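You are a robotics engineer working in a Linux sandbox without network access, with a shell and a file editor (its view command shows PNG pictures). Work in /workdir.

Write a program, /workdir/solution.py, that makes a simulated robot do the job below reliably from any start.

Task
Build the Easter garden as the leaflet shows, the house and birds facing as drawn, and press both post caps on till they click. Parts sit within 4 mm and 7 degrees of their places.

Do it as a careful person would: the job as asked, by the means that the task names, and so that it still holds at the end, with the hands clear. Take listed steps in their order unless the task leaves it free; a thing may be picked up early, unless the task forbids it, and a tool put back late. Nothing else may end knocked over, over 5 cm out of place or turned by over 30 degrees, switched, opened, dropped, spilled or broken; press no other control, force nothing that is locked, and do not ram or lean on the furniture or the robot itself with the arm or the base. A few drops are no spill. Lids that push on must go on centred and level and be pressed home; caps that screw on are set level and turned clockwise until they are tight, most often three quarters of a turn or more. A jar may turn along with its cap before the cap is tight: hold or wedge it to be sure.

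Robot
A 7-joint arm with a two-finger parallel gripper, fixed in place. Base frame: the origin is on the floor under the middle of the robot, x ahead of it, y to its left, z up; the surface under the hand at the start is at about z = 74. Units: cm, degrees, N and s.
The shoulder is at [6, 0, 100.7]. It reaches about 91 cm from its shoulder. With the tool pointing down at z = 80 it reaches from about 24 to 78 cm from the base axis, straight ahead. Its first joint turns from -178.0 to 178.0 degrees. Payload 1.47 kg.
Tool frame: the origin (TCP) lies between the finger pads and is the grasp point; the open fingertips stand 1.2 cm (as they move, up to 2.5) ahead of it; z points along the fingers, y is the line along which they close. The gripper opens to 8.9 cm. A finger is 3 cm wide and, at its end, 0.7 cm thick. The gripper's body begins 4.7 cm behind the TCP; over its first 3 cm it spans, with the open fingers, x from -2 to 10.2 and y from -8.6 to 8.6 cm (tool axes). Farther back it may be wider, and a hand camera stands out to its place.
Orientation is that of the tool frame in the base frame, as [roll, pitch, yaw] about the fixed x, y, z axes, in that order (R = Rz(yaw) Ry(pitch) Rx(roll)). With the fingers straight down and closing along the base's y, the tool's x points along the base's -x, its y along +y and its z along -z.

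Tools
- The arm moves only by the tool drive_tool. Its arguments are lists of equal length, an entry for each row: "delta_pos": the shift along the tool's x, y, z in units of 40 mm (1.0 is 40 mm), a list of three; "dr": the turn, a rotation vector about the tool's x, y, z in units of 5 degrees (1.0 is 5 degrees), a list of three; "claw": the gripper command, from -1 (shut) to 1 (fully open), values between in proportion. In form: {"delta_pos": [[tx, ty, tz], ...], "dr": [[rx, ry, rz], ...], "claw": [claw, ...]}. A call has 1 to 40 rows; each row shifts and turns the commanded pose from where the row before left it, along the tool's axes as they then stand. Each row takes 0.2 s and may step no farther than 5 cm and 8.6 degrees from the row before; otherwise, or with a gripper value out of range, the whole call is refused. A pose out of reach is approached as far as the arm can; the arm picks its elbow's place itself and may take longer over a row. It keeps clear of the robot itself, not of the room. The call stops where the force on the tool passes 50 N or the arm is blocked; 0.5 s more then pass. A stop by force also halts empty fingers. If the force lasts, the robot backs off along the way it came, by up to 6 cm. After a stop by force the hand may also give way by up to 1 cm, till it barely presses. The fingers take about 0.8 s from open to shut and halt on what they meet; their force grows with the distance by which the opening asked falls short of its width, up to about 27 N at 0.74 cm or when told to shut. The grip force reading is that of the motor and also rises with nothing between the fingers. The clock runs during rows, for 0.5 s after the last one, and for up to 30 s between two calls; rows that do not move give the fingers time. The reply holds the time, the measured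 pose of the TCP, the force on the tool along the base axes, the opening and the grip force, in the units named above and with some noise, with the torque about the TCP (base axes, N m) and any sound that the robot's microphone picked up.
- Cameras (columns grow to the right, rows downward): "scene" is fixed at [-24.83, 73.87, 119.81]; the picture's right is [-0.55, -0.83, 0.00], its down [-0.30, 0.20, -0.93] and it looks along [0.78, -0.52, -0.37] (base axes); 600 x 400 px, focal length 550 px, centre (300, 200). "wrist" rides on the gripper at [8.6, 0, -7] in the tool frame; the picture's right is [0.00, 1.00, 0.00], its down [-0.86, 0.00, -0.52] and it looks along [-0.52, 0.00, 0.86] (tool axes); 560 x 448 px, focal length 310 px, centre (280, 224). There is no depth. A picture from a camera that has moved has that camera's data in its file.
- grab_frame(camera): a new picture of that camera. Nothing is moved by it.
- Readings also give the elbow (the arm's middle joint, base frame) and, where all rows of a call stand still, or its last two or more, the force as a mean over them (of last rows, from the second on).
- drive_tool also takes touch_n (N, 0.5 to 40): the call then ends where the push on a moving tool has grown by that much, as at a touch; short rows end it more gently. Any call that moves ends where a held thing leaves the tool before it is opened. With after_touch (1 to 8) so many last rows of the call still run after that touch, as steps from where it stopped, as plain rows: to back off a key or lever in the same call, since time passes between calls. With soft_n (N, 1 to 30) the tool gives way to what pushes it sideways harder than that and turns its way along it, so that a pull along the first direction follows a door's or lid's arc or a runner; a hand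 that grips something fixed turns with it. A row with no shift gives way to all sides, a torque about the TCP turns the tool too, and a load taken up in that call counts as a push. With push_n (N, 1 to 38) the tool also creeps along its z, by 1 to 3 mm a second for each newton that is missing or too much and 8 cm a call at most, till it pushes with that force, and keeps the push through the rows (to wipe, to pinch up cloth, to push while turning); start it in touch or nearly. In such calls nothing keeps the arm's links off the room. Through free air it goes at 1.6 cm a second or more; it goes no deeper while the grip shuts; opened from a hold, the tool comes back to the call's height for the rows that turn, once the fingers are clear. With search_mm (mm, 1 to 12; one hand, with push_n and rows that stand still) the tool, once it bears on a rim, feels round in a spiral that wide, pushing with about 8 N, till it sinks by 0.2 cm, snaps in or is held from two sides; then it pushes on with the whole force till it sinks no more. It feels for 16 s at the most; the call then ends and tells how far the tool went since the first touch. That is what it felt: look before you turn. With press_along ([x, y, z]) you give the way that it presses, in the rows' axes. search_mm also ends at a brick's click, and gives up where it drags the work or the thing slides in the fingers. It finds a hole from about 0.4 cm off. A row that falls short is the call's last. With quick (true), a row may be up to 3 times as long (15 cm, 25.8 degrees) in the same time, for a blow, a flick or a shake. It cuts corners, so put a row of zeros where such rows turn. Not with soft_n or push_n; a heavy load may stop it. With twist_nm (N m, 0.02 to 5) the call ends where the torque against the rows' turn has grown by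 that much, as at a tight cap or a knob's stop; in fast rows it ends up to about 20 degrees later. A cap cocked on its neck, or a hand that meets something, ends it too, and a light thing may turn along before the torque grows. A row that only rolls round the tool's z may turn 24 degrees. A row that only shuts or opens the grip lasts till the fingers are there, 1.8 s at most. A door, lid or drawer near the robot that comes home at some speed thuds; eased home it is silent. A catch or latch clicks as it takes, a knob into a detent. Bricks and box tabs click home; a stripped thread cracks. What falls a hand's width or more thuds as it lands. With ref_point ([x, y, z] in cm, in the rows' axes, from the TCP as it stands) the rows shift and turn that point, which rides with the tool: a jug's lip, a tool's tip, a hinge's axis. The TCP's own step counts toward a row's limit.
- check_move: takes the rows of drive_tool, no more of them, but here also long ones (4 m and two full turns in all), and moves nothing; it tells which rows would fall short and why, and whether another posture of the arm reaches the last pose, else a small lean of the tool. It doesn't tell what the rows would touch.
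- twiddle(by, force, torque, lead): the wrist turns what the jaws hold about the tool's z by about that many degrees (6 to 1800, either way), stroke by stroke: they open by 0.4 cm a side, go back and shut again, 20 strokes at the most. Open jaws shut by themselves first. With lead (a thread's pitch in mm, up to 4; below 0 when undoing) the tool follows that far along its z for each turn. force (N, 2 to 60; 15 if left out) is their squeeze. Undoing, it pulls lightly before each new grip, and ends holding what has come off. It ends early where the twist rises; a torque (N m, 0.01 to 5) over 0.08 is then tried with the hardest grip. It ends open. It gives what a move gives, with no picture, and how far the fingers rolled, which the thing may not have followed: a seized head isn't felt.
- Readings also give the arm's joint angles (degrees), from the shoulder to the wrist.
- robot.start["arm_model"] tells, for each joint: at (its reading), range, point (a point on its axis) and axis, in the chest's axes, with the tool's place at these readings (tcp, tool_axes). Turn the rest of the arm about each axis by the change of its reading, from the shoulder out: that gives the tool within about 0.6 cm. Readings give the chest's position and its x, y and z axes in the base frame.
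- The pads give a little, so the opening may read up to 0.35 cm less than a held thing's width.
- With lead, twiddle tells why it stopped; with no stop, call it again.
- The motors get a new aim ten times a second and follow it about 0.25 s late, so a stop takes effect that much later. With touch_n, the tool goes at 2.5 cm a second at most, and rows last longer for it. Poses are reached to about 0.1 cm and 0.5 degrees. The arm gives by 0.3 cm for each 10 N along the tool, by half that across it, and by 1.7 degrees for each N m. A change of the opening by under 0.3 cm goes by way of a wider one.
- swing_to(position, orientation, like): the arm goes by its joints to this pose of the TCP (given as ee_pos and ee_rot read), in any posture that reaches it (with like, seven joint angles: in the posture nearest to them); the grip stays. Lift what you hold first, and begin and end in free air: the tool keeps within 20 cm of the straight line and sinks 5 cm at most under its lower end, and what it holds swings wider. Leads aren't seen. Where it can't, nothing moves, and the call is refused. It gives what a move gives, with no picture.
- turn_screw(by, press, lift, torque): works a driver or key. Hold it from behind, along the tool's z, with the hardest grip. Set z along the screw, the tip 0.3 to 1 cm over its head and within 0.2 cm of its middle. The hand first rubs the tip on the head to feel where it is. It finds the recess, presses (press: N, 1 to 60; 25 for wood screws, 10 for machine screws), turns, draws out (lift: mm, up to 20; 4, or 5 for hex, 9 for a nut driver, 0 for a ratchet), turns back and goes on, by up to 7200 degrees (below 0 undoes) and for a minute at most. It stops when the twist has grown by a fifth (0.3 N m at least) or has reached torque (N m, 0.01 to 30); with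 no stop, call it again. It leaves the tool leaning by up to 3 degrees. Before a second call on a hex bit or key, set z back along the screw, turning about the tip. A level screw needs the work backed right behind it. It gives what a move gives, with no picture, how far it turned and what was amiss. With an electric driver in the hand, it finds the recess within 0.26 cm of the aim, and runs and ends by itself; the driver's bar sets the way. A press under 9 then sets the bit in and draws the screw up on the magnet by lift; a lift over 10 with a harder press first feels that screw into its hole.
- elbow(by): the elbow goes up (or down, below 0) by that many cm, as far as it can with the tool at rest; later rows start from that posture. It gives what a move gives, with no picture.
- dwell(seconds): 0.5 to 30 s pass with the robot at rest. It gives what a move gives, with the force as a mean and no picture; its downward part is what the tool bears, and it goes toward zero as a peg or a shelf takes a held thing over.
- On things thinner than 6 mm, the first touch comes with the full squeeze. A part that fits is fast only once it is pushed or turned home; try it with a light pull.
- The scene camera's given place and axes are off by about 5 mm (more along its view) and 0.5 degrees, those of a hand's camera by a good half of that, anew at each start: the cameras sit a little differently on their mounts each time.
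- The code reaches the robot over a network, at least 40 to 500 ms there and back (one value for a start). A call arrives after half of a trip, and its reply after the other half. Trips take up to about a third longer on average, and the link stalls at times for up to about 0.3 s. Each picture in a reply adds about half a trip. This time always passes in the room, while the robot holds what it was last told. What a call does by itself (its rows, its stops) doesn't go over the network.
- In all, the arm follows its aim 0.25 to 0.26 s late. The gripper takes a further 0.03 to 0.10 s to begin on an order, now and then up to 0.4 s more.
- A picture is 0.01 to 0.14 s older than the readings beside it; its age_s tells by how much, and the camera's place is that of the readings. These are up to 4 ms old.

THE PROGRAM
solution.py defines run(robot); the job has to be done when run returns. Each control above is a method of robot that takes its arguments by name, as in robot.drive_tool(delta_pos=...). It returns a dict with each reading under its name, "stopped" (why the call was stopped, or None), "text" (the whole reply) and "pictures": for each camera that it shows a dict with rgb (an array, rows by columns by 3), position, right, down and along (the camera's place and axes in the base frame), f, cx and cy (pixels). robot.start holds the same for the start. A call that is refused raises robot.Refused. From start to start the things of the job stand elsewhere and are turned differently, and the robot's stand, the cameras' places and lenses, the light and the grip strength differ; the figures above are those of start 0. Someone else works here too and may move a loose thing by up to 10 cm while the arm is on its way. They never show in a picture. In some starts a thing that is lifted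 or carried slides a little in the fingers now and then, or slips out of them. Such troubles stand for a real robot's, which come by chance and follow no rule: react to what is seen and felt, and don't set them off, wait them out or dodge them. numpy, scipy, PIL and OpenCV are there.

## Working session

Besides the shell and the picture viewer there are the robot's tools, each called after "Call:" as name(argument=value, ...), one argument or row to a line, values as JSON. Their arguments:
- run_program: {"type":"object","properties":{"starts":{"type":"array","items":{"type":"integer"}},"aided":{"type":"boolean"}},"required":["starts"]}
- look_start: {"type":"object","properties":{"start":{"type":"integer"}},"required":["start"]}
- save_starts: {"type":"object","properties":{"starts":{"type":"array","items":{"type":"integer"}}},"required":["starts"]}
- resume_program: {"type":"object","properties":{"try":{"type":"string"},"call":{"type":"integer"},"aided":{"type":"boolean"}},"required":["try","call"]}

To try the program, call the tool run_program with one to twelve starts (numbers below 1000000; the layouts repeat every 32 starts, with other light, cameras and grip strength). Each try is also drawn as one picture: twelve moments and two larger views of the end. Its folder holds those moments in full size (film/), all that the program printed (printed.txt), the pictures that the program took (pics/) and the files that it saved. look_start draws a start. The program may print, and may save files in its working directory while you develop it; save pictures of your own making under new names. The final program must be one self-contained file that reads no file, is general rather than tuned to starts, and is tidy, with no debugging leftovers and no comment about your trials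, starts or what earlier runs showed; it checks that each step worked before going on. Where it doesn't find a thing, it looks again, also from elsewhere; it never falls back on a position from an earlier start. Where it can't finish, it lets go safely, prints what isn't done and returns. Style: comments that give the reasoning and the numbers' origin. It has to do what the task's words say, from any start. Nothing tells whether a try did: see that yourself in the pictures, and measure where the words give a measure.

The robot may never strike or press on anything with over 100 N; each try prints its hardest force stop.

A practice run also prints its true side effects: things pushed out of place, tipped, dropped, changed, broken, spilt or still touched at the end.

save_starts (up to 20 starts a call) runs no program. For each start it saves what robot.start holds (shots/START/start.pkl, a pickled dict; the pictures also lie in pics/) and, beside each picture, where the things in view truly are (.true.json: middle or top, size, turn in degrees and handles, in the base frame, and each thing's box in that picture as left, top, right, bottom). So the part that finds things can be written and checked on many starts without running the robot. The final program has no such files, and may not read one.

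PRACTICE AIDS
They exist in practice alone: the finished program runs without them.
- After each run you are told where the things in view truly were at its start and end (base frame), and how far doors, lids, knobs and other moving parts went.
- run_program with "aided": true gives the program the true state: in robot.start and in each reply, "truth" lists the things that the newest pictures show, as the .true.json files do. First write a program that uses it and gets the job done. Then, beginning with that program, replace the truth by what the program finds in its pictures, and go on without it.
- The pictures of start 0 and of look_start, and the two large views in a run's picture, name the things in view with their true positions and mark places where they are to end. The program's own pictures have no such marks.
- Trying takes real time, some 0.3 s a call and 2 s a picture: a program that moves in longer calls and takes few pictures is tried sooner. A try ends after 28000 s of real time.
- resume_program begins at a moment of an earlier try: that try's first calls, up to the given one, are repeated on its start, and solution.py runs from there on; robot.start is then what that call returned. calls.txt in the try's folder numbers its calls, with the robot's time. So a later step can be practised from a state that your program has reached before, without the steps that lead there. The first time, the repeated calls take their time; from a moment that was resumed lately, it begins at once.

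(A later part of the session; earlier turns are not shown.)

View /workdir/runs/032_start24/film.png

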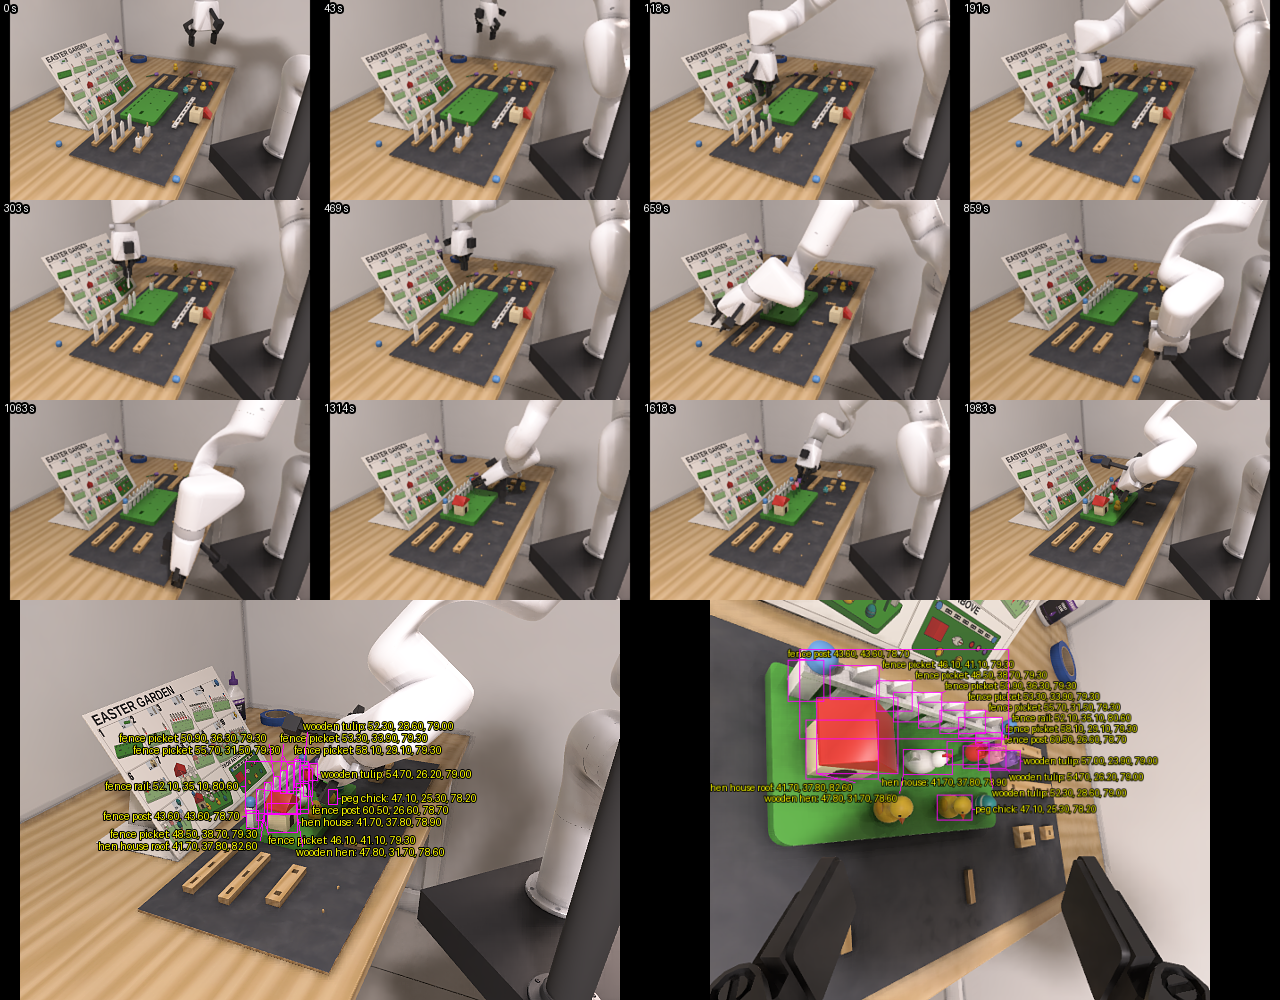

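```bash
cd /workdir; ls runs/032_start24 runs/032_start24/film; cat runs/032_start24/printed.txt | head -30; tail -3 runs/032_start24/calls.txt
```

```text
runs/032_start24:
calls.txt
film
film.png
pics
printed.txt
solution.py

runs/032_start24/film:
00_0s.png
01_43s.png
02_118s.png
03_191s.png
04_303s.png
05_469s.png
06_659s.png
07_859s.png
08_1063s.png
09_1314s.png
10_1618s.png
11_1983s.png
The cap: it isn't where it was.
The cap: no way there.
The cap: no way there.
The cap: no way there.
The cap: no way there.
The house: it isn't where it was.
The pink tulip: it isn't where it was.
The garden is built, and both caps have clicked.
1048 1976.4 s dwell
1049 1976.6 s grab_frame
1050 1982.7 s drive_tool
```

View /workdir/runs/032_start25/film.png

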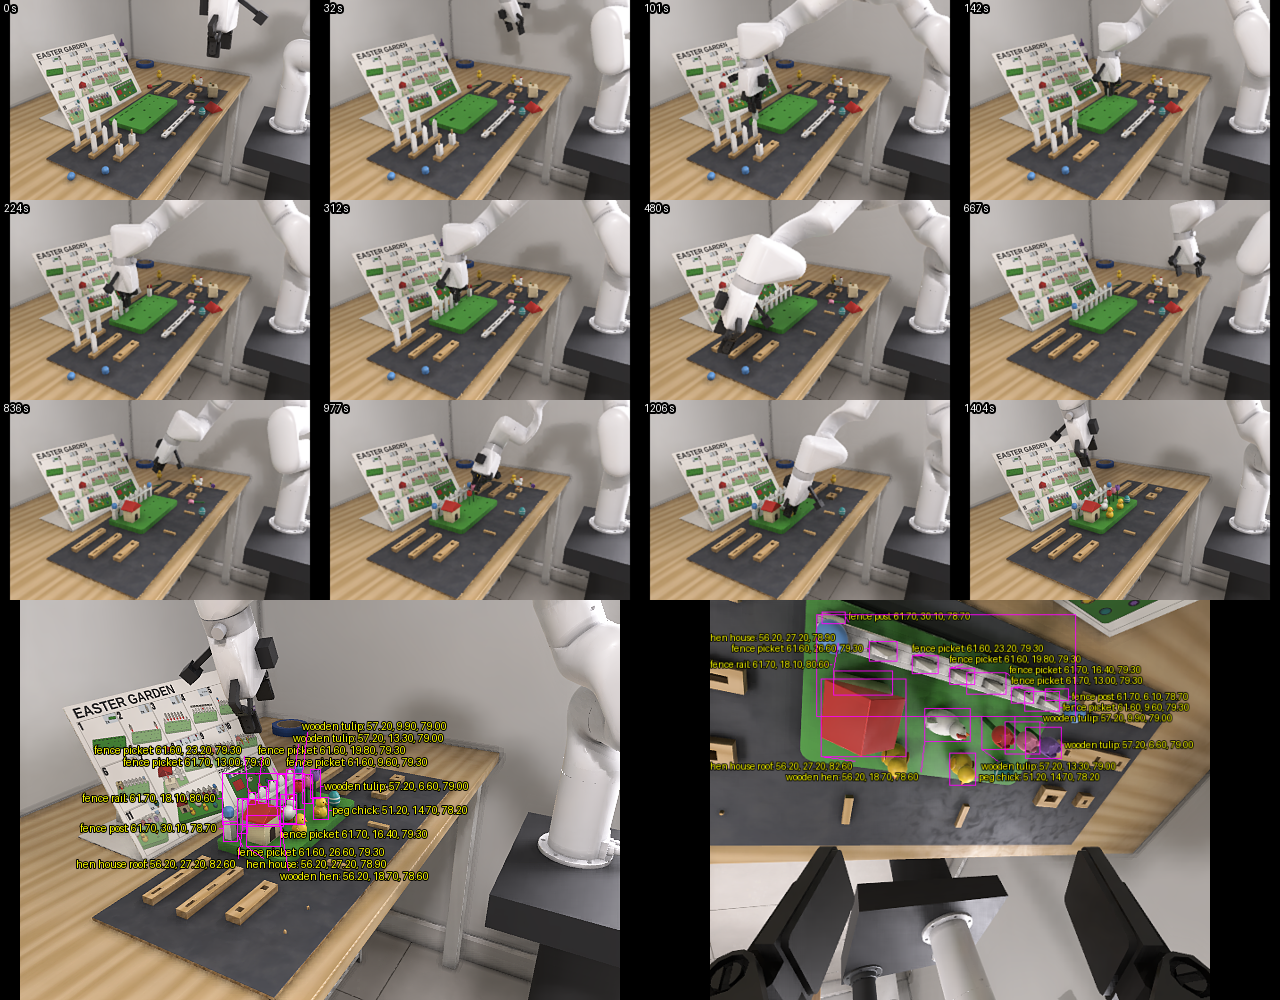

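View /workdir/runs/032_start26/film.png

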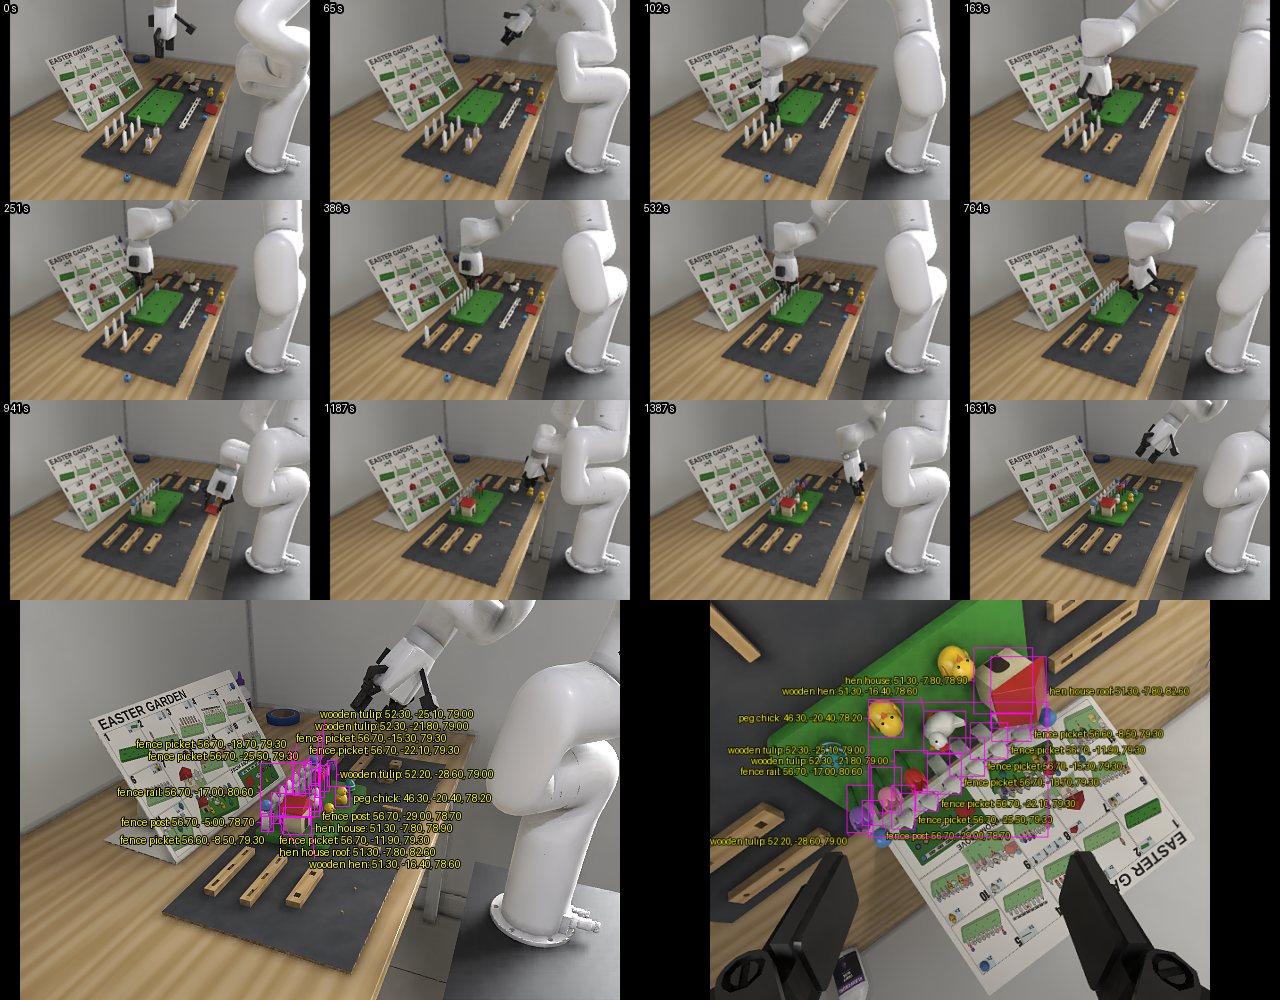

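View /workdir/runs/032_start27/film.png

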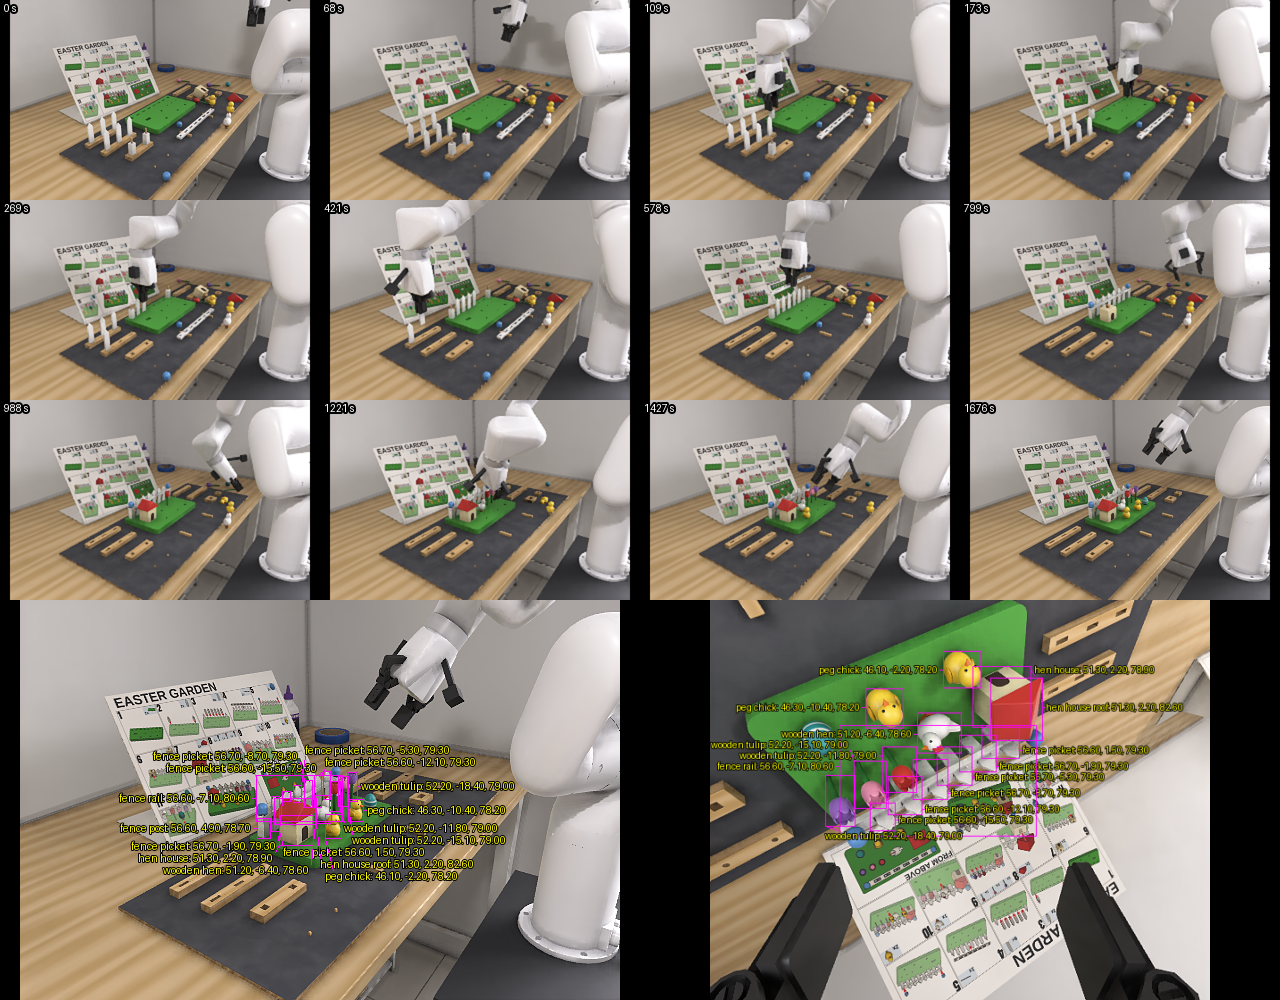

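```bash
cd /workdir; cat src/g_plan.py
```

```text
# ---------------------------------------------------------------------------------------------
# Planning: room for the hand, routes, viewpoints and grasps
# ---------------------------------------------------------------------------------------------

# Points on a finger and on its knuckle: along the tool's x, outward from the pad, back from the tip.
TAPER = ((0, 0.72), (0.6, 0.9), (1.2, 1.1), (1.9, 1.3), (2.7, 1.4), (3.5, 1.45), (4.3, 1.5))
FINGER = np.array([(x, out, back) for x in np.linspace(-1.5, 1.5, 5) for back, thick in TAPER for out in (0, thick)])
KNUCKLE = np.array([(x, out, back) for x in (-1.8, -0.6, 0.6, 1.8)
                    for out, back in ((1, 4.4), (2, 4.4), (2.8, 5.2), (3.6, 6.2), (4.2, 7.4), (4.2, 8.6))])
# Points on the rest of the hand, from the robot's sheet and the scene camera's pictures.
HAND = np.vstack([box((-2.1, 0, 2.1), np.linspace(-5, 5, 7), (-4.7,)),
                  *[box((-half, half), np.linspace(-5, 5, 6), (z,))
                    for half, z in ((2.6, -7), (3.4, -9.5), (3.9, -12), (3.9, -15))],
                  lathe([(4.5, -18), (4.8, -21), (5, -24), (5, -28)], sides=10),
                  box((-6, -4), (-1.8, 0, 1.8), (-8, -10.3, -12.5)),  # the block on the back of the hand
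                  box((7, 9, 11), (-1.6, 0, 1.6), (-6.2, -10)), box((5.5,), (0,), (-10.5,))])  # the camera
CAMERA_PLACE = np.array([8.6, 0, -7])


def both_sides(points, gaps):
    """Finger points in the tool's frame for each of the gaps."""
    gaps = np.reshape(gaps, (-1, 1))
    x, y, z = np.broadcast_arrays(points[:, 0], gaps / 2 + points[:, 1], fingertip(gaps) - points[:, 2])
    return np.concatenate([np.stack([x, y, z], -1), np.stack([x, -y, z], -1)], 1)


def carried(tools, points):
    return np.float32(points) @ np.float32(tools[:, :3, :3].transpose(0, 2, 1)) + np.float32(tools[:, None, :3, 3])


def headroom(relief, tools, points, margin):
    """For each tool pose, how high the lowest of the points stays over all that is within `margin` of it."""
    placed = carried(tools, points)
    return (placed[..., 2] - relief.at(placed, margin)).min(1)


def raised(relief, tool, load):
    """The tool's pose, lifted until all the points that ride with it are well clear of everything."""
    return shifted(tool, max(0.0, 2.0 - headroom(relief, tool[None], load, 2.0)[0]) * UP)


def room(relief, tools, gaps):
    """The free width (cm, in steps) beside the fingers at each tool pose; below 0 where the hand doesn't fit."""
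    free, gaps = np.full(len(tools), -1.0), np.broadcast_to(gaps, len(tools))
    left = np.nonzero(headroom(relief, tools, HAND, 1.2) > 0.6)[0]
    left = left[headroom(relief, tools[left], both_sides(KNUCKLE, gaps[left]), 0.5) > 0.3]
    for margin in (0.0, 0.2, 0.4, 0.7):
        left = left[headroom(relief, tools[left], both_sides(FINGER, gaps[left]), margin) > 0.1]
        free[left] = margin
        if margin == 0.2:  # more counts only where the rest of the hand has room to spare as well
            left = left[headroom(relief, tools[left], HAND, 2.0) > 1.0]
    return free


def cramp(free):
    """The cost of so little room."""
    return np.interp(free, (0, 0.2, 0.4, 0.7), (6, 2.5, 0.8, 0))


def along_tool(tools, distance):
    moved = np.array(tools)
    moved[..., :3, 3] += np.reshape(distance, np.shape(distance) + (1,)) * moved[..., :3, 2]
    return moved


def approach_to(tools):
    """The hand comes straight down by 3 cm, and goes the last 3 cm along the fingers."""
    above = along_tool(tools, -3.0)
    above[..., 2, 3] += 3
    return above


class Router:
    """Postures and swings that keep the arm, the hand and what it holds off everything."""

    DETOURS = ((0, 0), (4, 0), (8, 0), (4, 8), (12, 5), (8, 15), (20, 10), (14, 24), (6, -8))  # cm up and drawn in

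    def __init__(self, kinematics):
        self.kinematics = kinematics

    def arm_clear(self, relief, q):
        """Whether the wrist and forearm stay off the table's things, and the hand off the robot."""
        tools, joints, _ = self.kinematics.forward(q)
        wrist, elbow, shoulder = joints[:, 5], joints[:, 3], self.kinematics.shoulder
        links = np.stack([wrist, 0.7 * wrist + 0.3 * elbow, 0.4 * wrist + 0.6 * elbow], 1)
        clear = (links[..., 2] - relief.at(links, 6.0)).min(1) > 6  # these links are up to 6 cm in radius
        hand = np.concatenate([carried(tools, HAND[::3]), wrist[:, None]], 1)
        for a, b, radius in ((shoulder - 30 * UP, shoulder, 12.0), (shoulder, elbow, 12.0), (elbow, links[:, 1], 7.0)):
            a, b = (np.broadcast_to(end, wrist.shape)[:, None] for end in (a, b))
            share = np.clip(((hand - a) * (b - a)).sum(-1) / ((b - a) ** 2).sum(-1), 0, 1)
            clear &= np.linalg.norm(hand - a - share[..., None] * (b - a), axis=-1).min(1) > radius
        return clear

    def postures(self, relief, tools, seeds=None):
        q, reached = self.kinematics.inverse(tools, seeds)
        return q, reached & self.arm_clear(relief, q)

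    def in_reach(self, tools):
        """A quick first test: the flange's place lies in the shell that the arm can reach."""
        distance = np.linalg.norm(along_tool(tools, -24.7)[..., :3, 3] - self.kinematics.shoulder, axis=-1)
        return (distance > 17) & (distance < 73)

    def route(self, relief, q0, T0, T1, load, refusals=0):
        """The plainest list of swings (a pose and a posture each) from T0 to T1, both in free air; or None.

        A swing goes straight in the joints and may sag, so it is tried higher, in more pieces, and
        drawn in toward the robot, away from the leaflet. `load` holds all points that ride with the tool.
        Each time that the robot has refused a swing, the wider detours come first.
        """
        (qa,), _ = self.kinematics.inverse(T0, q0)
        (qb,), reached = self.postures(relief, T1)
        least = min(1.2, headroom(relief, T0[None], load, 1.5)[0] - 0.2)
        detours = np.roll(self.DETOURS, -2 * refusals, axis=0) if reached[0] else ()
        for (lift, back), pieces in itertools.product(detours, (2, 4) if refusals else (1, 2, 4)):
            q = np.linspace(qa, qb, pieces + 1)
            tools = self.kinematics.forward(q)[0]
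            tools[1:-1, 2, 3] = np.maximum(tools[1:-1, 2, 3], max(T0[2, 3], T1[2, 3]))
            tools[:, :3, 3] += lift * UP + back * unit((self.kinematics.shoulder - tools[:, :3, 3]) * [1, 1, 0])
            q, good = self.kinematics.inverse(tools, q)
            swings = [*zip(tools, q), (T1, qb)] if lift or back else [*zip(tools[1:-1], q[1:-1]), (T1, qb)]
            starts = [qa] + [posture for _, posture in swings]
            if good.all() and all(self.swing_clear(relief, a, b, load, least) for a, b in zip(starts, starts[1:])):
                return swings
        return None

    def swing_clear(self, relief, qa, qb, load, least):
        path = np.linspace(qa, qb, 4 + int(np.abs(qb - qa).max() / 3))
        tools = self.kinematics.forward(path)[0]
        heights = tools[:, 2, 3]
        return (heights.min() > heights[[0, -1]].min() - 3 and headroom(relief, tools, load, 1.5).min() > least
                and self.arm_clear(relief, path[2:]).all())

    def viewpoints(self, arm, relief, screens, points, load, distances, count, slant):
        """Tool poses from which the camera sees the points well, from sides as far apart as may be."""
        target = points.mean(0)
        outward = unit((target - self.kinematics.shoulder) * [1, 1, 0])
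        sights = [-UP] + [turn(UP, a) @ outward * np.sin(s) - UP * np.cos(s)
                          for s in np.radians([20, 35, 50]) for a in range(0, 360, 30)]
        tools, along, cost = [], [], []
        for sight, (rank, distance) in itertools.product(sights, enumerate(distances)):
            covered = hidden(screens, target - distance * sight, points, 0.3).mean()
            for a in range(0, 360, 90):
                tools.append(arm.looking(target, sight, distance, turn(UP, a) @ outward, 10))
                along.append(sight)
                cost.append(8 * covered + 1.5 * rank + ((angle(sight, -UP) - slant) / 25) ** 2)
        tools, along, cost = np.array(tools), np.array(along), np.array(cost)
        keep = self.in_reach(tools) & (headroom(relief, tools, load, 2.0) > 2)
        if not keep.any():
            return []
        tools, along, cost = tools[keep], along[keep], cost[keep]
        q, good = self.postures(relief, tools)
        cost, chosen, last = np.where(good, cost + strain_of(q), np.inf), [], arm.q
        while len(chosen) < count and np.isfinite(cost.min()):
            best = (cost + np.abs(q - last).max(1) / 90).argmin()
            chosen.append(tools[best])
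            apart, last = angle(along, along[best]), q[best]
            cost = np.where(apart < 10, np.inf, cost + 8 * np.maximum(0, 1 - apart / 55))
        return chosen


# Where the fingers may close on each part: the point midway between the pads, the closing
# direction (None: any way across the part's axis), the width there, and a cost for lesser holds.
HOLDS = {
    POST: [((0, 0, z), axis, 1.6, cost) for z, cost in ((3.2, 0), (4.0, 0.3)) for axis in (X_AXIS, Y_AXIS)],
    PICKET: [((0, y, z), axis, width, cost) for z in (4.2, 5.6)
             for y, axis, width, cost in ((0, Y_AXIS, 0.5, 0), (-0.24, X_AXIS, 1.8, 0.5), (0.24, X_AXIS, 1.8, 0.5))],
    RAIL: [*[((x, 0, z), Y_AXIS, 1.7, abs(x) / 3) for x in (0, -3.4, 3.4) for z in (0.25, 0.55)],
           ((0, 0, 0.4), UP, 0.8, 3)],
    CAP: [((0, 0, 0.95), None, 2.02, 0)],
    HOUSE: [((0, 0, z), axis, width, 0) for z in (3.4, 4.6) for axis, width in ((X_AXIS, 4.8), (Y_AXIS, 4.0))],
    ROOF: [((0, 0, 1.2), Y_AXIS, 4.8, 0), ((0, 0, 0.2), X_AXIS, 6.2, 3)],
    HEN: [((0, 0, 2.75), Y_AXIS, 2.6, 0), ((0.18, 0, 4.6), X_AXIS, 4.88, 3), ((0, 0, 2.75), X_AXIS, 3.98, 3)],
    CHICK: [((0, 0, 2.28), None, 2.9, 0)],
    EGG: [((0, 0, 2.49), None, 2.6, 0)],
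    **{tulip: [((0, 0, 6.0), None, 2.15, 0), ((0, 0, 3.2), None, 0.6, 1)] for tulip in TULIPS.values()},
}
# Flat pads don't square a round body, so the camera has to see how its peg or stem stands.
FOOT_IN_SIGHT = {CHICK: 1.0, EGG: 2.0, **{tulip: 0.4 for tulip in TULIPS.values()}}


class Grasps:
    """Ways to hold a part: the tool's poses in its frame, the fingers' gap when shut and open, and costs.

    `blind` is a further cost, for setting the part into a hole when the camera can't see its foot.
    """

    PLAY = 0.4  # cm between each open finger and the part
    # Where the hold lies on the pads: from their middle line and back from the tip. The corners reach flat things.
    ON_PADS = [*itertools.product((-0.9, -0.45, 0, 0.45, 0.9), (0.4, 0.6, 0.9, 1.4, 2.2)), (-1.25, 0.25), (1.25, 0.25)]

    def __init__(self, tools, width, opening, cost, blind=0.0, rough=False):
        self.tools, self.width, self.opening = np.array(tools), np.array(width), np.array(opening)
        self.cost, self.blind, self.rough = np.array(cost), np.array(blind), rough

    @classmethod
    def on(cls, model, T):
        """All that suit a part which lies as it does at T."""
        up = T[2, :3]
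        standing = abs(up[2]) > 0.8
        # Finer steps for a lying part: to stand it up, the hand has few degrees to spare at either end.
        leans = range(-70, 71, 10 if standing else 4)
        found = []
        for centre, axis, width, cost in HOLDS[model]:
            if axis is not None:
                axes = [axis, -axis]
            else:  # a standing part is taken from any side, a lying one with the fingers about level
                level = unit(np.cross(UP, up) + 1e-6 * X_AXIS)
                sides = range(0, 360, 15) if standing else (0, 20, -20, 180, 160, 200)
                axes = [turn(UP, a) @ level for a in sides]
            for y in (a for a in axes if abs(a @ up) < 0.65):
                down = unit(y * (y @ up) - up)
                found += [(*centre, *y, *down, lean, *at, width, cost) for lean in leans for at in cls.ON_PADS]
        found = np.reshape(found, (-1, 14))
        centre, y, down, (lean, x, depth, width, cost) = found[:, :3], found[:, 3:6], found[:, 6:9], found[:, 9:].T
        z = down * np.cos(np.radians(lean))[:, None] + np.cross(y, down) * np.sin(np.radians(lean))[:, None]
        tools = np.tile(np.eye(4), (len(found), 1, 1))
        tools[:, :3, :3] = np.stack([np.cross(y, z), y, z], -1)
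        tip = fingertip(width)
        tools[:, :3, 3] = centre - x[:, None] * tools[:, :3, 0] - (tip - depth)[:, None] * z
        seen = (np.float32(model.skin) - np.float32(tools[:, None, :3, 3])) @ np.float32(tools[:, :3, :3])
        ahead, aside = seen[..., 2] - np.float32(tip[:, None]), np.abs(seen[..., 0])
        pinched, passed = ((np.abs(seen[..., 1]) * ((aside < 1.5 + slack) & (ahead < slack))).max(1)
                           for slack in (0.15, 0.4))
        # Nothing wider than the hold may come between the pads, and nothing may reach the palm.
        fits = (pinched < width / 2 + 0.09) & (np.where(aside < 12, seen[..., 2], 0).min(1) > -3.9)
        opening = np.minimum(2 * (np.maximum(passed, width / 2) + cls.PLAY), Arm.WIDEST)
        cost = cost + 1.2 * x ** 2 + np.interp(depth, (0.25, 0.4, 0.6, 0.9, 1.4, 2.2), (9, 4, 1.2, 0.3, 0, 0.1))
        sight = angle(tools[:, :3, :3] @ CAMERA_PLACE + tools[:, :3, 3], UP)
        blind = FOOT_IN_SIGHT.get(model, 0) * np.interp(sight, (30, 45, 55), (6, 2, 0))
        return cls(tools[fits], width[fits], opening[fits], cost[fits], blind[fits])

    @classmethod
    def anyhow(cls, model, T, relief, router, rng):
        """Rough pinches from any side, good enough to fetch a part out of a tight or far spot.

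        The part turns to suit the pads as they shut. It stays between them unless it is much wider
        just outside them than inside; their friction holds on a slope of 30 degrees.
        """
        R = Rotation.random(300000, rng).as_matrix()
        # Half of the tries close along the part's own axes.
        R[::2, :, 1] = rng.choice(np.vstack([T[:3, :3].T, -T[:3, :3].T]), len(R) // 2)
        R[:, :, 0] = unit(np.cross(R[:, :, 1], R[:, :, 2]))
        R[:, :, 2] = np.cross(R[:, :, 0], R[:, :, 1])
        R = R[(R[:, 2, 2] < -0.3) & (np.abs(R[:, 2, 1]) < 0.5)]
        skin = apply(T, model.skin)
        tips = np.tile(np.eye(4), (len(R), 1, 1))  # frames between the fingertips
        tips[:, :3, :3] = R
        tips[:, :3, 3] = rng.choice(skin, len(R)) + rng.uniform(-1.4, 1.4, (len(R), 1)) * R[:, :, 0] + 1.5 * R[:, :, 2]
        tools = along_tool(tips, -2.5)
        tips = tips[router.in_reach(tools) & (headroom(relief, tools, HAND[::3], 1.2) > -1.5)][:8000]

        def between(slack):
            """The part's width between pads that are so much larger, and how far off centre it is there."""
            on_pads = (np.abs(seen[..., 0]) < 1.5 + slack) & (seen[..., 2] < slack)
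            low, high = np.where(on_pads, seen[..., 1], 9).min(1), np.where(on_pads, seen[..., 1], -9).max(1)
            return np.clip(high - low, 0, Arm.WIDEST), (low + high) / 2

        for last in (False, False, True):  # the fingers are centred on it, and raised until they stand on nothing
            seen = (np.float32(skin) - np.float32(tips[:, None, :3, 3])) @ np.float32(tips[:, :3, :3])
            (width, _), (outer, off) = between(0), between(0.3)
            opening = np.minimum(outer + 2 * (cls.PLAY + last * np.abs(off)), Arm.WIDEST)
            if not last:
                tips[:, :3, 3] += off[:, None] * tips[:, :3, 1]
                tools = along_tool(tips, -fingertip(width))
                heights = [headroom(relief, tools, both_sides(FINGER, gaps), 0.2) for gaps in (width, opening)]
                tips[:, 2, 3] += np.maximum(0, 0.15 - np.min(heights, 0))
        slope = (outer - between(-0.15)[0]) / 0.9
        # The share of the part's width that only the pads' rims hold.
        shallow = sum(1 - between(-inset)[0] / (outer + 0.01) for inset in (0.3, 0.6))
        off_palm = seen[..., 2].min(1, where=np.abs(seen[..., 0]) < 12, initial=0) > -5.5
        fits = (slope < 0.6) & (width > 0.45) & (outer < Arm.WIDEST - 0.6) & (np.abs(off) < 0.4) & off_palm
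        every = cls(inv(T) @ along_tool(tips, -fingertip(width)), width, opening, 6 * slope + 2.5 * shallow)
        best = np.argsort(every.cost + every.costs_at(relief, router, T, fits, 0.7))[:min(400, fits.sum())]
        best = best[fits[best]]
        return cls(every.tools[best], width[best], opening[best], every.cost[best], rough=True)

    def costs_at(self, relief, router, T, among, lean_weight):
        """What it costs to have the hand at each grasp with the part at T (inf where it can't be)."""
        cost = np.full(len(self.tools), np.inf)
        tools = T @ self.tools
        lean = angle(tools[:, :3, 2], -UP)
        among = np.nonzero(among & (lean < 85) & router.in_reach(tools))[0]
        free = room(relief, tools[among], self.opening[among])
        for back, gaps in ((0, self.width), (1.5, self.opening), (3, self.opening)):
            among, free = among[free >= 0], free[free >= 0]
            free = np.minimum(free, room(relief, along_tool(tools[among], -back), gaps[among]))
        cost[among[free >= 0]] = (cramp(free) + lean_weight * (lean[among] / 45) ** 2)[free >= 0]
        return cost

    def costs_in(self, seat, relief, router, among):
        """The same for a seat. In a holder or on the mat the fingers may touch first, and the part drop by 0.5 cm."""
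        cost = self.costs_at(relief, router, seat.T, among, 1.5)
        if seat.carrier.model in (HOLDERS, MAT):
            higher = self.costs_at(relief, router, shifted(seat.T, 0.5 * UP), among & (cost > 2.5), 1.5)
            cost = np.minimum(cost, 2.5 + higher)
        return cost + seat.cost + self.blind * (seat.depth > 0)


class Move:
    """A grasp and the seat to which it takes the part. `risk` is the share of the cost that lies in picking it up."""

    def __init__(self, grasps, k, seat, seats, cost, risk):
        self.tool, self.width, self.opening = grasps.tools[k], grasps.width[k], grasps.opening[k]
        self.seat, self.seats = seat, seats  # any of the `seats` would do
        self.rough, self.cost, self.risk = grasps.rough, cost, risk


def plan_move(grasps, T, seats, relief, router):
    """The cheapest move of a part from T (None: it is in the hand) to one of the seats, or None."""
    picking = grasps.cost + (0 if T is None else grasps.costs_at(relief, router, T, np.isfinite(grasps.cost), 0.7))
    if not seats or not np.isfinite(picking).any():
        return None
    goals = np.array([seat.T for seat in seats])
    costs = np.array([picking + grasps.costs_in(seat, relief, router, np.isfinite(picking)) for seat in seats])
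    order = np.argsort(costs, axis=None)[:np.isfinite(costs).sum()]
    which, ks = np.unravel_index(order, costs.shape)
    # Grasps that differ only in where they meet the pads stand or fall together, so keep the best of each.
    _, first = np.unique(np.c_[which, grasps.tools[ks, :3, :3].reshape(-1, 9).round(2)], axis=0, return_index=True)
    first = np.sort(first)[:900]
    for batch in np.array_split(first, len(first) // 100 + 1) if len(first) else ():
        ends = [goals[which[batch]]] if T is None else [T, goals[which[batch]]]
        tools = np.vstack([end @ grasps.tools[ks[batch]] for end in ends])
        above, good = router.postures(relief, approach_to(tools))
        q, reached = router.postures(relief, tools, above)
        strain = np.where(good & reached, np.maximum(strain_of(above), strain_of(q)), np.inf)
        total = costs[which[batch], ks[batch]] + strain.reshape(len(ends), -1).sum(0)
        if np.isfinite(total.min()):
            best = batch[total.argmin()]
            return Move(grasps, ks[best], seats[which[best]], seats, total.min(), picking[ks[best]])
    return None


def strain_of(q):
    """A cost for postures that are twisted, folded tight or nearly stretched, where small moves go badly."""
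    return ((q[:, 2] / 60) ** 2 + 0.3 * (q[:, 4] / 90) ** 2 + 0.3 * (q[:, 6] / 160) ** 4
            + (np.maximum(q[:, 3] - 155, 0) / 10) ** 2 + (np.maximum(52 - q[:, 3], 0) / 12) ** 2)
```

```bash
cd /workdir; cat src/h_scout.py src/e_world.py
```

```text
# ---------------------------------------------------------------------------------------------
# Going about and looking
# ---------------------------------------------------------------------------------------------

class Setback(Exception):
    """Something didn't go as planned; the step begins again from what is seen then."""


class NoWay(Setback):
    """The arm can't get to a pose."""


class Scout:
    """Takes the hand from place to place, and keeps the world up to date with its camera."""

    TALLEST = 8.0  # no part reaches higher over the mat, however it lies
    # Overlapping views of the mat and its surroundings.
    SURVEY = ((-30, 8), (-10, -2), (14, 2), (36, -2), (48, 10), (38, 24), (24, 24))

    def __init__(self, robot):
        self.robot, self.arm, self.rng = robot, Arm(robot), np.random.default_rng(0)
        self.router = Router(self.arm.kinematics)
        self.world = None
        self.part, self.held = None, None  # what is in the hand, and its pose in the tool's frame
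        self.gripped, self.grip = None, None  # that pose when the fingers shut on it, and their gap then
        self.lay = None  # its pose before it was lifted

    def load(self, gap=None):
        """The points that ride with the tool."""
        gap = self.arm.gap if gap is None else gap
        points = [HAND, both_sides(FINGER, gap)[0], both_sides(KNUCKLE, gap)[0]]
        return np.vstack(points + ([apply(self.held, self.part.model.skin)] if self.part else []))

    def go_on(self):
        """After a move that should meet nothing."""
        if self.arm.stopped:
            raise Setback("the arm stopped: " + self.arm.stopped)

    def open_to(self, gap, relief):
        """Sets the empty fingers, high enough for them to meet nothing."""
        arm = self.arm
        if abs(arm.asked_gap - gap) > 0.01:
            clear = raised(relief, arm.aim, np.vstack([self.load(), self.load(gap)]))
            if clear[2, 3] > arm.aim[2, 3] + 1:
                arm.line(clear)
            arm.set_gap(gap)

    def travel(self, T, relief):
        """Up, over and down to T. What the hand holds may slide down, so it gets 2 cm more room where the arm can."""
        arm, loads = self.arm, [self.load()]
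        if self.part:
            loads.insert(0, np.vstack([loads[0], loads[0][len(HAND):] - 2 * arm.aim[2, :3]]))
        clear = raised(relief, arm.aim, loads[0])
        if clear[2, 3] > arm.aim[2, 3] + 0.3:
            arm.line(clear)
            self.go_on()
        for refusals in range(4):
            routes = (self.router.route(relief, arm.q, arm.T, raised(relief, T, load), load, refusals)
                      for load in loads)
            swings = next(filter(None, routes), None)
            if swings is None:
                break
            try:
                for swing in swings:
                    arm.swing(*swing)
                    self.go_on()
            except self.robot.Refused:
                continue
            if arm.aim[2, 3] > T[2, 3] + 0.1:
                arm.line(T, touch_n=6)
                self.go_on()
            return
        raise NoWay("no way there")

    def views_of(self, points, distances, count, slant, skip=(), cautious=False):
        """Pictures of some points. Cautious, the hand stays over whatever may lie about unseen."""
        world = self.world
        relief = Relief(world.kit, world.shapes(), self.TALLEST) if cautious else world.relief()
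        if self.part is None:
            self.open_to(Arm.WIDEST, relief)
        views, screens = [], world.screens(*skip)
        for T in self.router.viewpoints(self.arm, relief, screens, points, self.load(), distances, count, slant):
            with contextlib.suppress(NoWay):
                self.travel(T, relief)
                views.append(self.arm.look())
        return views

    def find_plate(self):
        """The plate's rough pose and the picture of it, taken high over the green things that the scene camera sees."""
        arm = self.arm
        scene = View(self.robot.grab_frame(camera="scene")["pictures"]["scene"], np.eye(4))
        ahead = [turn(UP, a)[:2, 0] * 48 for a in (0, 35, -35, 70, -70)]
        for middle in [patch.mean(0) for patch in green_patches(scene)[:2]] + ahead:
            for _ in range(2):  # the second look is centred on the green that the first one shows
                T = arm.looking(np.r_[middle, TABLE_Z], -UP, 45, np.r_[middle, 0], 8)
                q, reached = arm.kinematics.inverse(T)
                if not reached[0]:
                    break
                try:
                    arm.swing(T, q[0])
                except self.robot.Refused:
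                    break
                view = arm.look()
                plate, patches = plate_in(view), green_patches(view)
                if plate is not None:
                    return plate, view
                if not patches:
                    break
                middle = patches[0].mean(0)
        raise Setback("the plate wasn't found")

    def get_bearings(self):
        """Finds the kit, corrects the camera's mount on the plate, and notes where every part lies."""
        self.arm.mount[:] = np.eye(4)
        plate, view = self.find_plate()
        self.world = world = World(plate, [view])
        world.leaflet.T = find_leaflet([Evidence(view, world)], world, self.rng)
        views = [view] + self.views_of(apply(plate, PLATE.corners), (27, 32), 3, 35, [world.plate], cautious=True)
        plate, supports = calibrate(plate, views, world.screens(world.plate))
        if len(supports) < 3 or min(supports) < 0.6:
            raise Setback("the pictures of the plate don't agree")
        leaflet, self.world = world.leaflet, World(plate, views)
        world, self.world.leaflet = self.world, leaflet
        views += self.survey()
        self.track(world.holders, views)
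        leaflet.T = None
        leaflet.T = find_leaflet([Evidence(view, world) for view in views], world, self.rng)
        for part in [p for p in world.parts if p.T is None and not self.identify(p, views)]:
            with contextlib.suppress(Setback):  # it is looked for again when its turn comes
                self.search(part)

    def survey(self, spots=SURVEY, slant=0):
        places = [apply(self.world.kit, [(*at, 0)]) for at in spots]
        return [view for at in places
                for view in self.views_of(at, (36, 42), 1, slant, self.world.parts, cautious=True)]

    def track(self, carrier, views):
        """Follows the plate or the holders, which lie loose on the table. Tells whether the views show it."""
        others = self.world.screens(carrier) + ([(self.part.model, self.arm.T @ self.held)] if self.part else [])

        def fitted(T):
            level = near(T, carrier.model.middle, (0.3, 0.3, 0.01), (0.01, 0.01, 1.5))
            return fit(carrier.model, T, views, level, (7, 4, 2.5, 1.5), others)

        T, support = fitted(carrier.T)
        if support < 0.6:
            fits = [fitted(shifted(carrier.T, by)) for by in box((-0.7, 0, 0.7), (-0.7, 0, 0.7), (0,))]
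            T, support = max(fits, key=lambda f: f[1])
        if support > 0.5:
            self.world.shift(carrier, T)
        return support > 0.5

    def refind_plate(self):
        world = self.world
        views = self.views_of(apply(world.plate.T, [PLATE.middle]), (42,), 1, 0, world.things(), cautious=True)
        if not self.track(world.plate, views):
            plate, view = self.find_plate()
            world.shift(world.plate, shifted(plate, (world.kit[2, 3] - plate[2, 3]) * UP))
            self.track(world.plate, [view])

    def identify(self, part, views, around=None, within=np.inf, thorough=False):
        """Looks for a part in the views, and notes where it lies. Gives the sighting, if there is one."""
        world = self.world
        evidences, others = [Evidence(view, world, [part]) for view in views], world.screens(part)
        sightings = [] if part.T is None else [Sighting(part.model, part.T, evidences, others)]
        for rank, place in enumerate(spot(part.model, evidences, world, around, within)[:8]):
            if rank >= 2 and any(s.holds and s.support > 0.7 for s in sightings):
                break
            sightings.append(recognise(part.model, place, evidences, world, others, self.rng))
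        if not sightings:
            return None
        rough = max(sightings, key=lambda s: (s.holds, s.merit))
        best = rough if rough.holds and not thorough else refine(part.model, rough, evidences, others)
        if not (rough.holds or best.holds):
            return None
        part.T = best.T
        return best

    def search(self, part, around=None):
        """Looks for a part where it last was, and failing that all over the table."""
        def found_near(place):
            return self.identify(part, self.views_of(place[None], (32, 38), 3, 25, cautious=True), place, 20)

        part.T = part.carrier = None
        if around is not None and found_near(around):
            return
        # Each search looks from new places, behind the plate and at the mat's far left too.
        spots = np.array(self.SURVEY + ((4, 22), (-18, 24), (-42, 14))) + self.rng.uniform(-4, 4, 2)
        views = self.survey(spots, self.rng.uniform(0, 35))
        if self.identify(part, views):
            return
        if not any(map(found_near, spot(part.model, [Evidence(view, self.world) for view in views], self.world)[:3])):
            part.put_off += 1
            raise Setback("it is nowhere to be seen")

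    def locate(self, part):
        """Measures a loose part's pose from close by, and sees to it that its neighbours are as noted."""
        for _ in range(3):
            if part.T is None:
                self.search(part, part.lost_at)
            place = apply(part.T, part.model.core.middle)
            views = self.views_of(apply(part.T, part.model.corners), (20, 25, 31), 3, 35, [part])
            if len(views) < 2 or not self.identify(part, views, place, 12, thorough=True):
                self.search(part, place)
            elif np.linalg.norm(apply(part.T, part.model.core.middle) - place) < 4:  # else it was at the pictures' edge
                self.review(views, part)
                return views
        raise Setback("its pose stays unclear")

    def review(self, views, but):
        """Checks the other loose parts that the views show, and looks for those that are gone."""
        world = self.world
        for part in [p for p in world.parts if p is not but and p.T is not None and p.carrier is None]:
            place = apply(part.T, part.model.core.middle)
            showing = [view for view in views if view.shows(view.pixels(place), 25)]
            if len(showing) < 2:
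                continue
            evidences = [Evidence(view, world, [part]) for view in showing]
            sighting = Sighting(part.model, part.T, evidences, world.screens(part))
            if sighting.holds and sighting.support > 0.6:
                part.T = sighting.T
            elif sighting.area > part.model.radius ** 2 and not self.identify(part, views, place, 14):
                self.search(part, place)


# ---------------------------------------------------------------------------------------------
# What is known about the table
# ---------------------------------------------------------------------------------------------

class Thing:
    """Something on the table. T is None while its place is unknown or it is in the hand."""

    def __init__(self, name, model, T=None, carrier=None):
        self.name, self.model, self.T = name, model, T
        self.carrier = carrier  # the plate or the holders, if it stands in one of their holes
        self.lost_at = None  # where it left the fingers
        self.fetched = False  # whether it lies in the open, where the hand has put it
        self.shunned = []  # the tool's poses at grasps that failed
        self.put_off = 0  # how often it was out of sight or out of the hand's reach


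class Seat:
    """A pose for a part on a carrier, how deep the part goes in there, and a cost for choosing it."""

    def __init__(self, carrier, on_carrier, depth=0.0, cost=0.0):
        self.carrier, self.on_carrier, self.depth, self.cost = carrier, on_carrier, depth, cost

    @property
    def T(self):
        return self.carrier.T @ self.on_carrier


class Relief:
    """The height of everything on the table, on a grid in the kit's frame."""

    CELL = 0.1
    # The table ends at a wall 67 cm to the right, and as far to the left stand the things of another job.
    LOW, HIGH = np.array([-63.0, -25.0]), np.array([65.0, 65.0])

    def __init__(self, kit, shapes, floor=-MAT_THICKNESS):
        self.from_base, self.wider = inv(kit), {}
        self.size = ((self.HIGH - self.LOW) / self.CELL).round().astype(int)
        self.heights = np.full(self.size, kit[2, 3] + floor, np.float32)
        self.heights[:5] = self.heights[-5:] = kit[2, 3] + 100  # the rim stands for all that is beyond it
        for model, T in shapes:
            for solid in model.bulk:
                self.add(solid, self.from_base @ T, kit[2, 3])

    def add(self, solid, T, base):
        cells = (apply(T, solid.points)[:, :2] - self.LOW) / self.CELL
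        low, high = np.clip([np.floor(cells.min(0)), np.ceil(cells.max(0)) + 1], 0, self.size).astype(int)
        if (high <= low).any():
            return
        covered = np.zeros(high - low, np.uint8)
        cv2.fillConvexPoly(covered, cv2.convexHull((16 * (cells - low)[:, ::-1]).round().astype(np.int32)), 1, shift=4)
        i, j = np.array(np.nonzero(covered)) + low[:, None]
        normals = solid.planes[:, :3] @ T[:3, :3].T
        upper = normals[:, 2] > 0.1
        normals, offsets = normals[upper], solid.planes[upper, 3] - normals[upper] @ T[:3, 3]
        top = (-((np.c_[i, j] * self.CELL + self.LOW) @ normals[:, :2].T + offsets) / normals[:, 2]).min(1)
        self.heights[i, j] = np.maximum(self.heights[i, j], top + base)

    def at(self, points, margin=0.0):
        """The greatest height within `margin` of each point."""
        pooled = 5 if margin > 1 else 1  # wide margins make do with a coarser grid
        if margin not in self.wider:
            heights = cv2.dilate(self.heights, np.ones((pooled, pooled), np.uint8))[::pooled, ::pooled]
            width = 2 * round(margin / (pooled * self.CELL)) + 1
            self.wider[margin] = cv2.dilate(heights, cv2.getStructuringElement(cv2.MORPH_ELLIPSE, (width, width)))
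        cells = points @ np.float32(self.from_base[:2, :3].T) + np.float32(self.from_base[:2, 3] - self.LOW)
        cells = np.clip(cells / (pooled * self.CELL) + 0.5, 0, np.float32(self.size // pooled - 1)).astype(np.int32)
        return self.wider[margin][cells[..., 0], cells[..., 1]]


class World:
    """The kit as it comes: posts and pickets in their racks, the rail on its rests, the rest loose."""

    def __init__(self, plate, views):
        kit = plate @ inv(PLATE_AT)
        self.mat, self.holders = Thing("mat", MAT, kit), Thing("holders", HOLDERS, kit)
        self.plate, self.leaflet = Thing("plate", PLATE, plate), Thing("leaflet", LEAFLET)
        self.parts = [Thing(NAMES[model], model, kit @ pose((*at, z)), self.holders) for model, places, z in (
            (POST, RACKED_POSTS, HOLDER_TOP - PEG), (PICKET, RACKED_PICKETS, HOLDER_TOP - SOCKET),
            (RAIL, [(0, 0)], RAIL_REST)) for at in places]
        # Large and plain parts come first: once found, they no longer pass for others.
        self.parts += [Thing(NAMES[model], model)
                       for model in (ROOF, HOUSE, HEN, CHICK, CHICK, EGG, CAP, CAP, *TULIPS.values())]
        self.ground = Relief(kit, self.shapes(*self.parts))
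        # The mat is grey, so its colour in the pictures is the tint of the light and the camera.
        bare = apply(kit, box(np.arange(-37.0, 38), (-5, -3, 3, 24.5), (0,)))
        seen = np.vstack([view.rgb[tuple(pixels[view.shows(pixels)].astype(int).T[::-1])]
                          for view in views for pixels in [view.pixels(bare)]])
        self.tint = np.median(seen / (seen.mean(1, keepdims=True) + 1e-3), axis=0)

    @property
    def kit(self):
        return self.holders.T

    def things(self, *skip):
        every = (self.mat, self.holders, self.plate, self.leaflet, *self.parts)
        return [thing for thing in every if thing.T is not None and thing not in skip]

    def shapes(self, *skip):
        return [(t.model, t.T) for t in self.things(*skip)]

    def screens(self, *skip):
        """The shapes that can hide something."""
        return self.shapes(self.mat, *skip)

    def relief(self, *skip):
        return Relief(self.kit, self.shapes(*skip))

    def shift(self, carrier, T):
        """Puts the plate or the holders at T, with all that stands in them."""
        change = T @ inv(carrier.T)
        for thing in self.things():
            if carrier in (thing, thing.carrier) or (thing is self.mat and carrier is self.holders):
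                thing.T = change @ thing.T
        self.ground = self.relief(self.leaflet, *self.parts)
```

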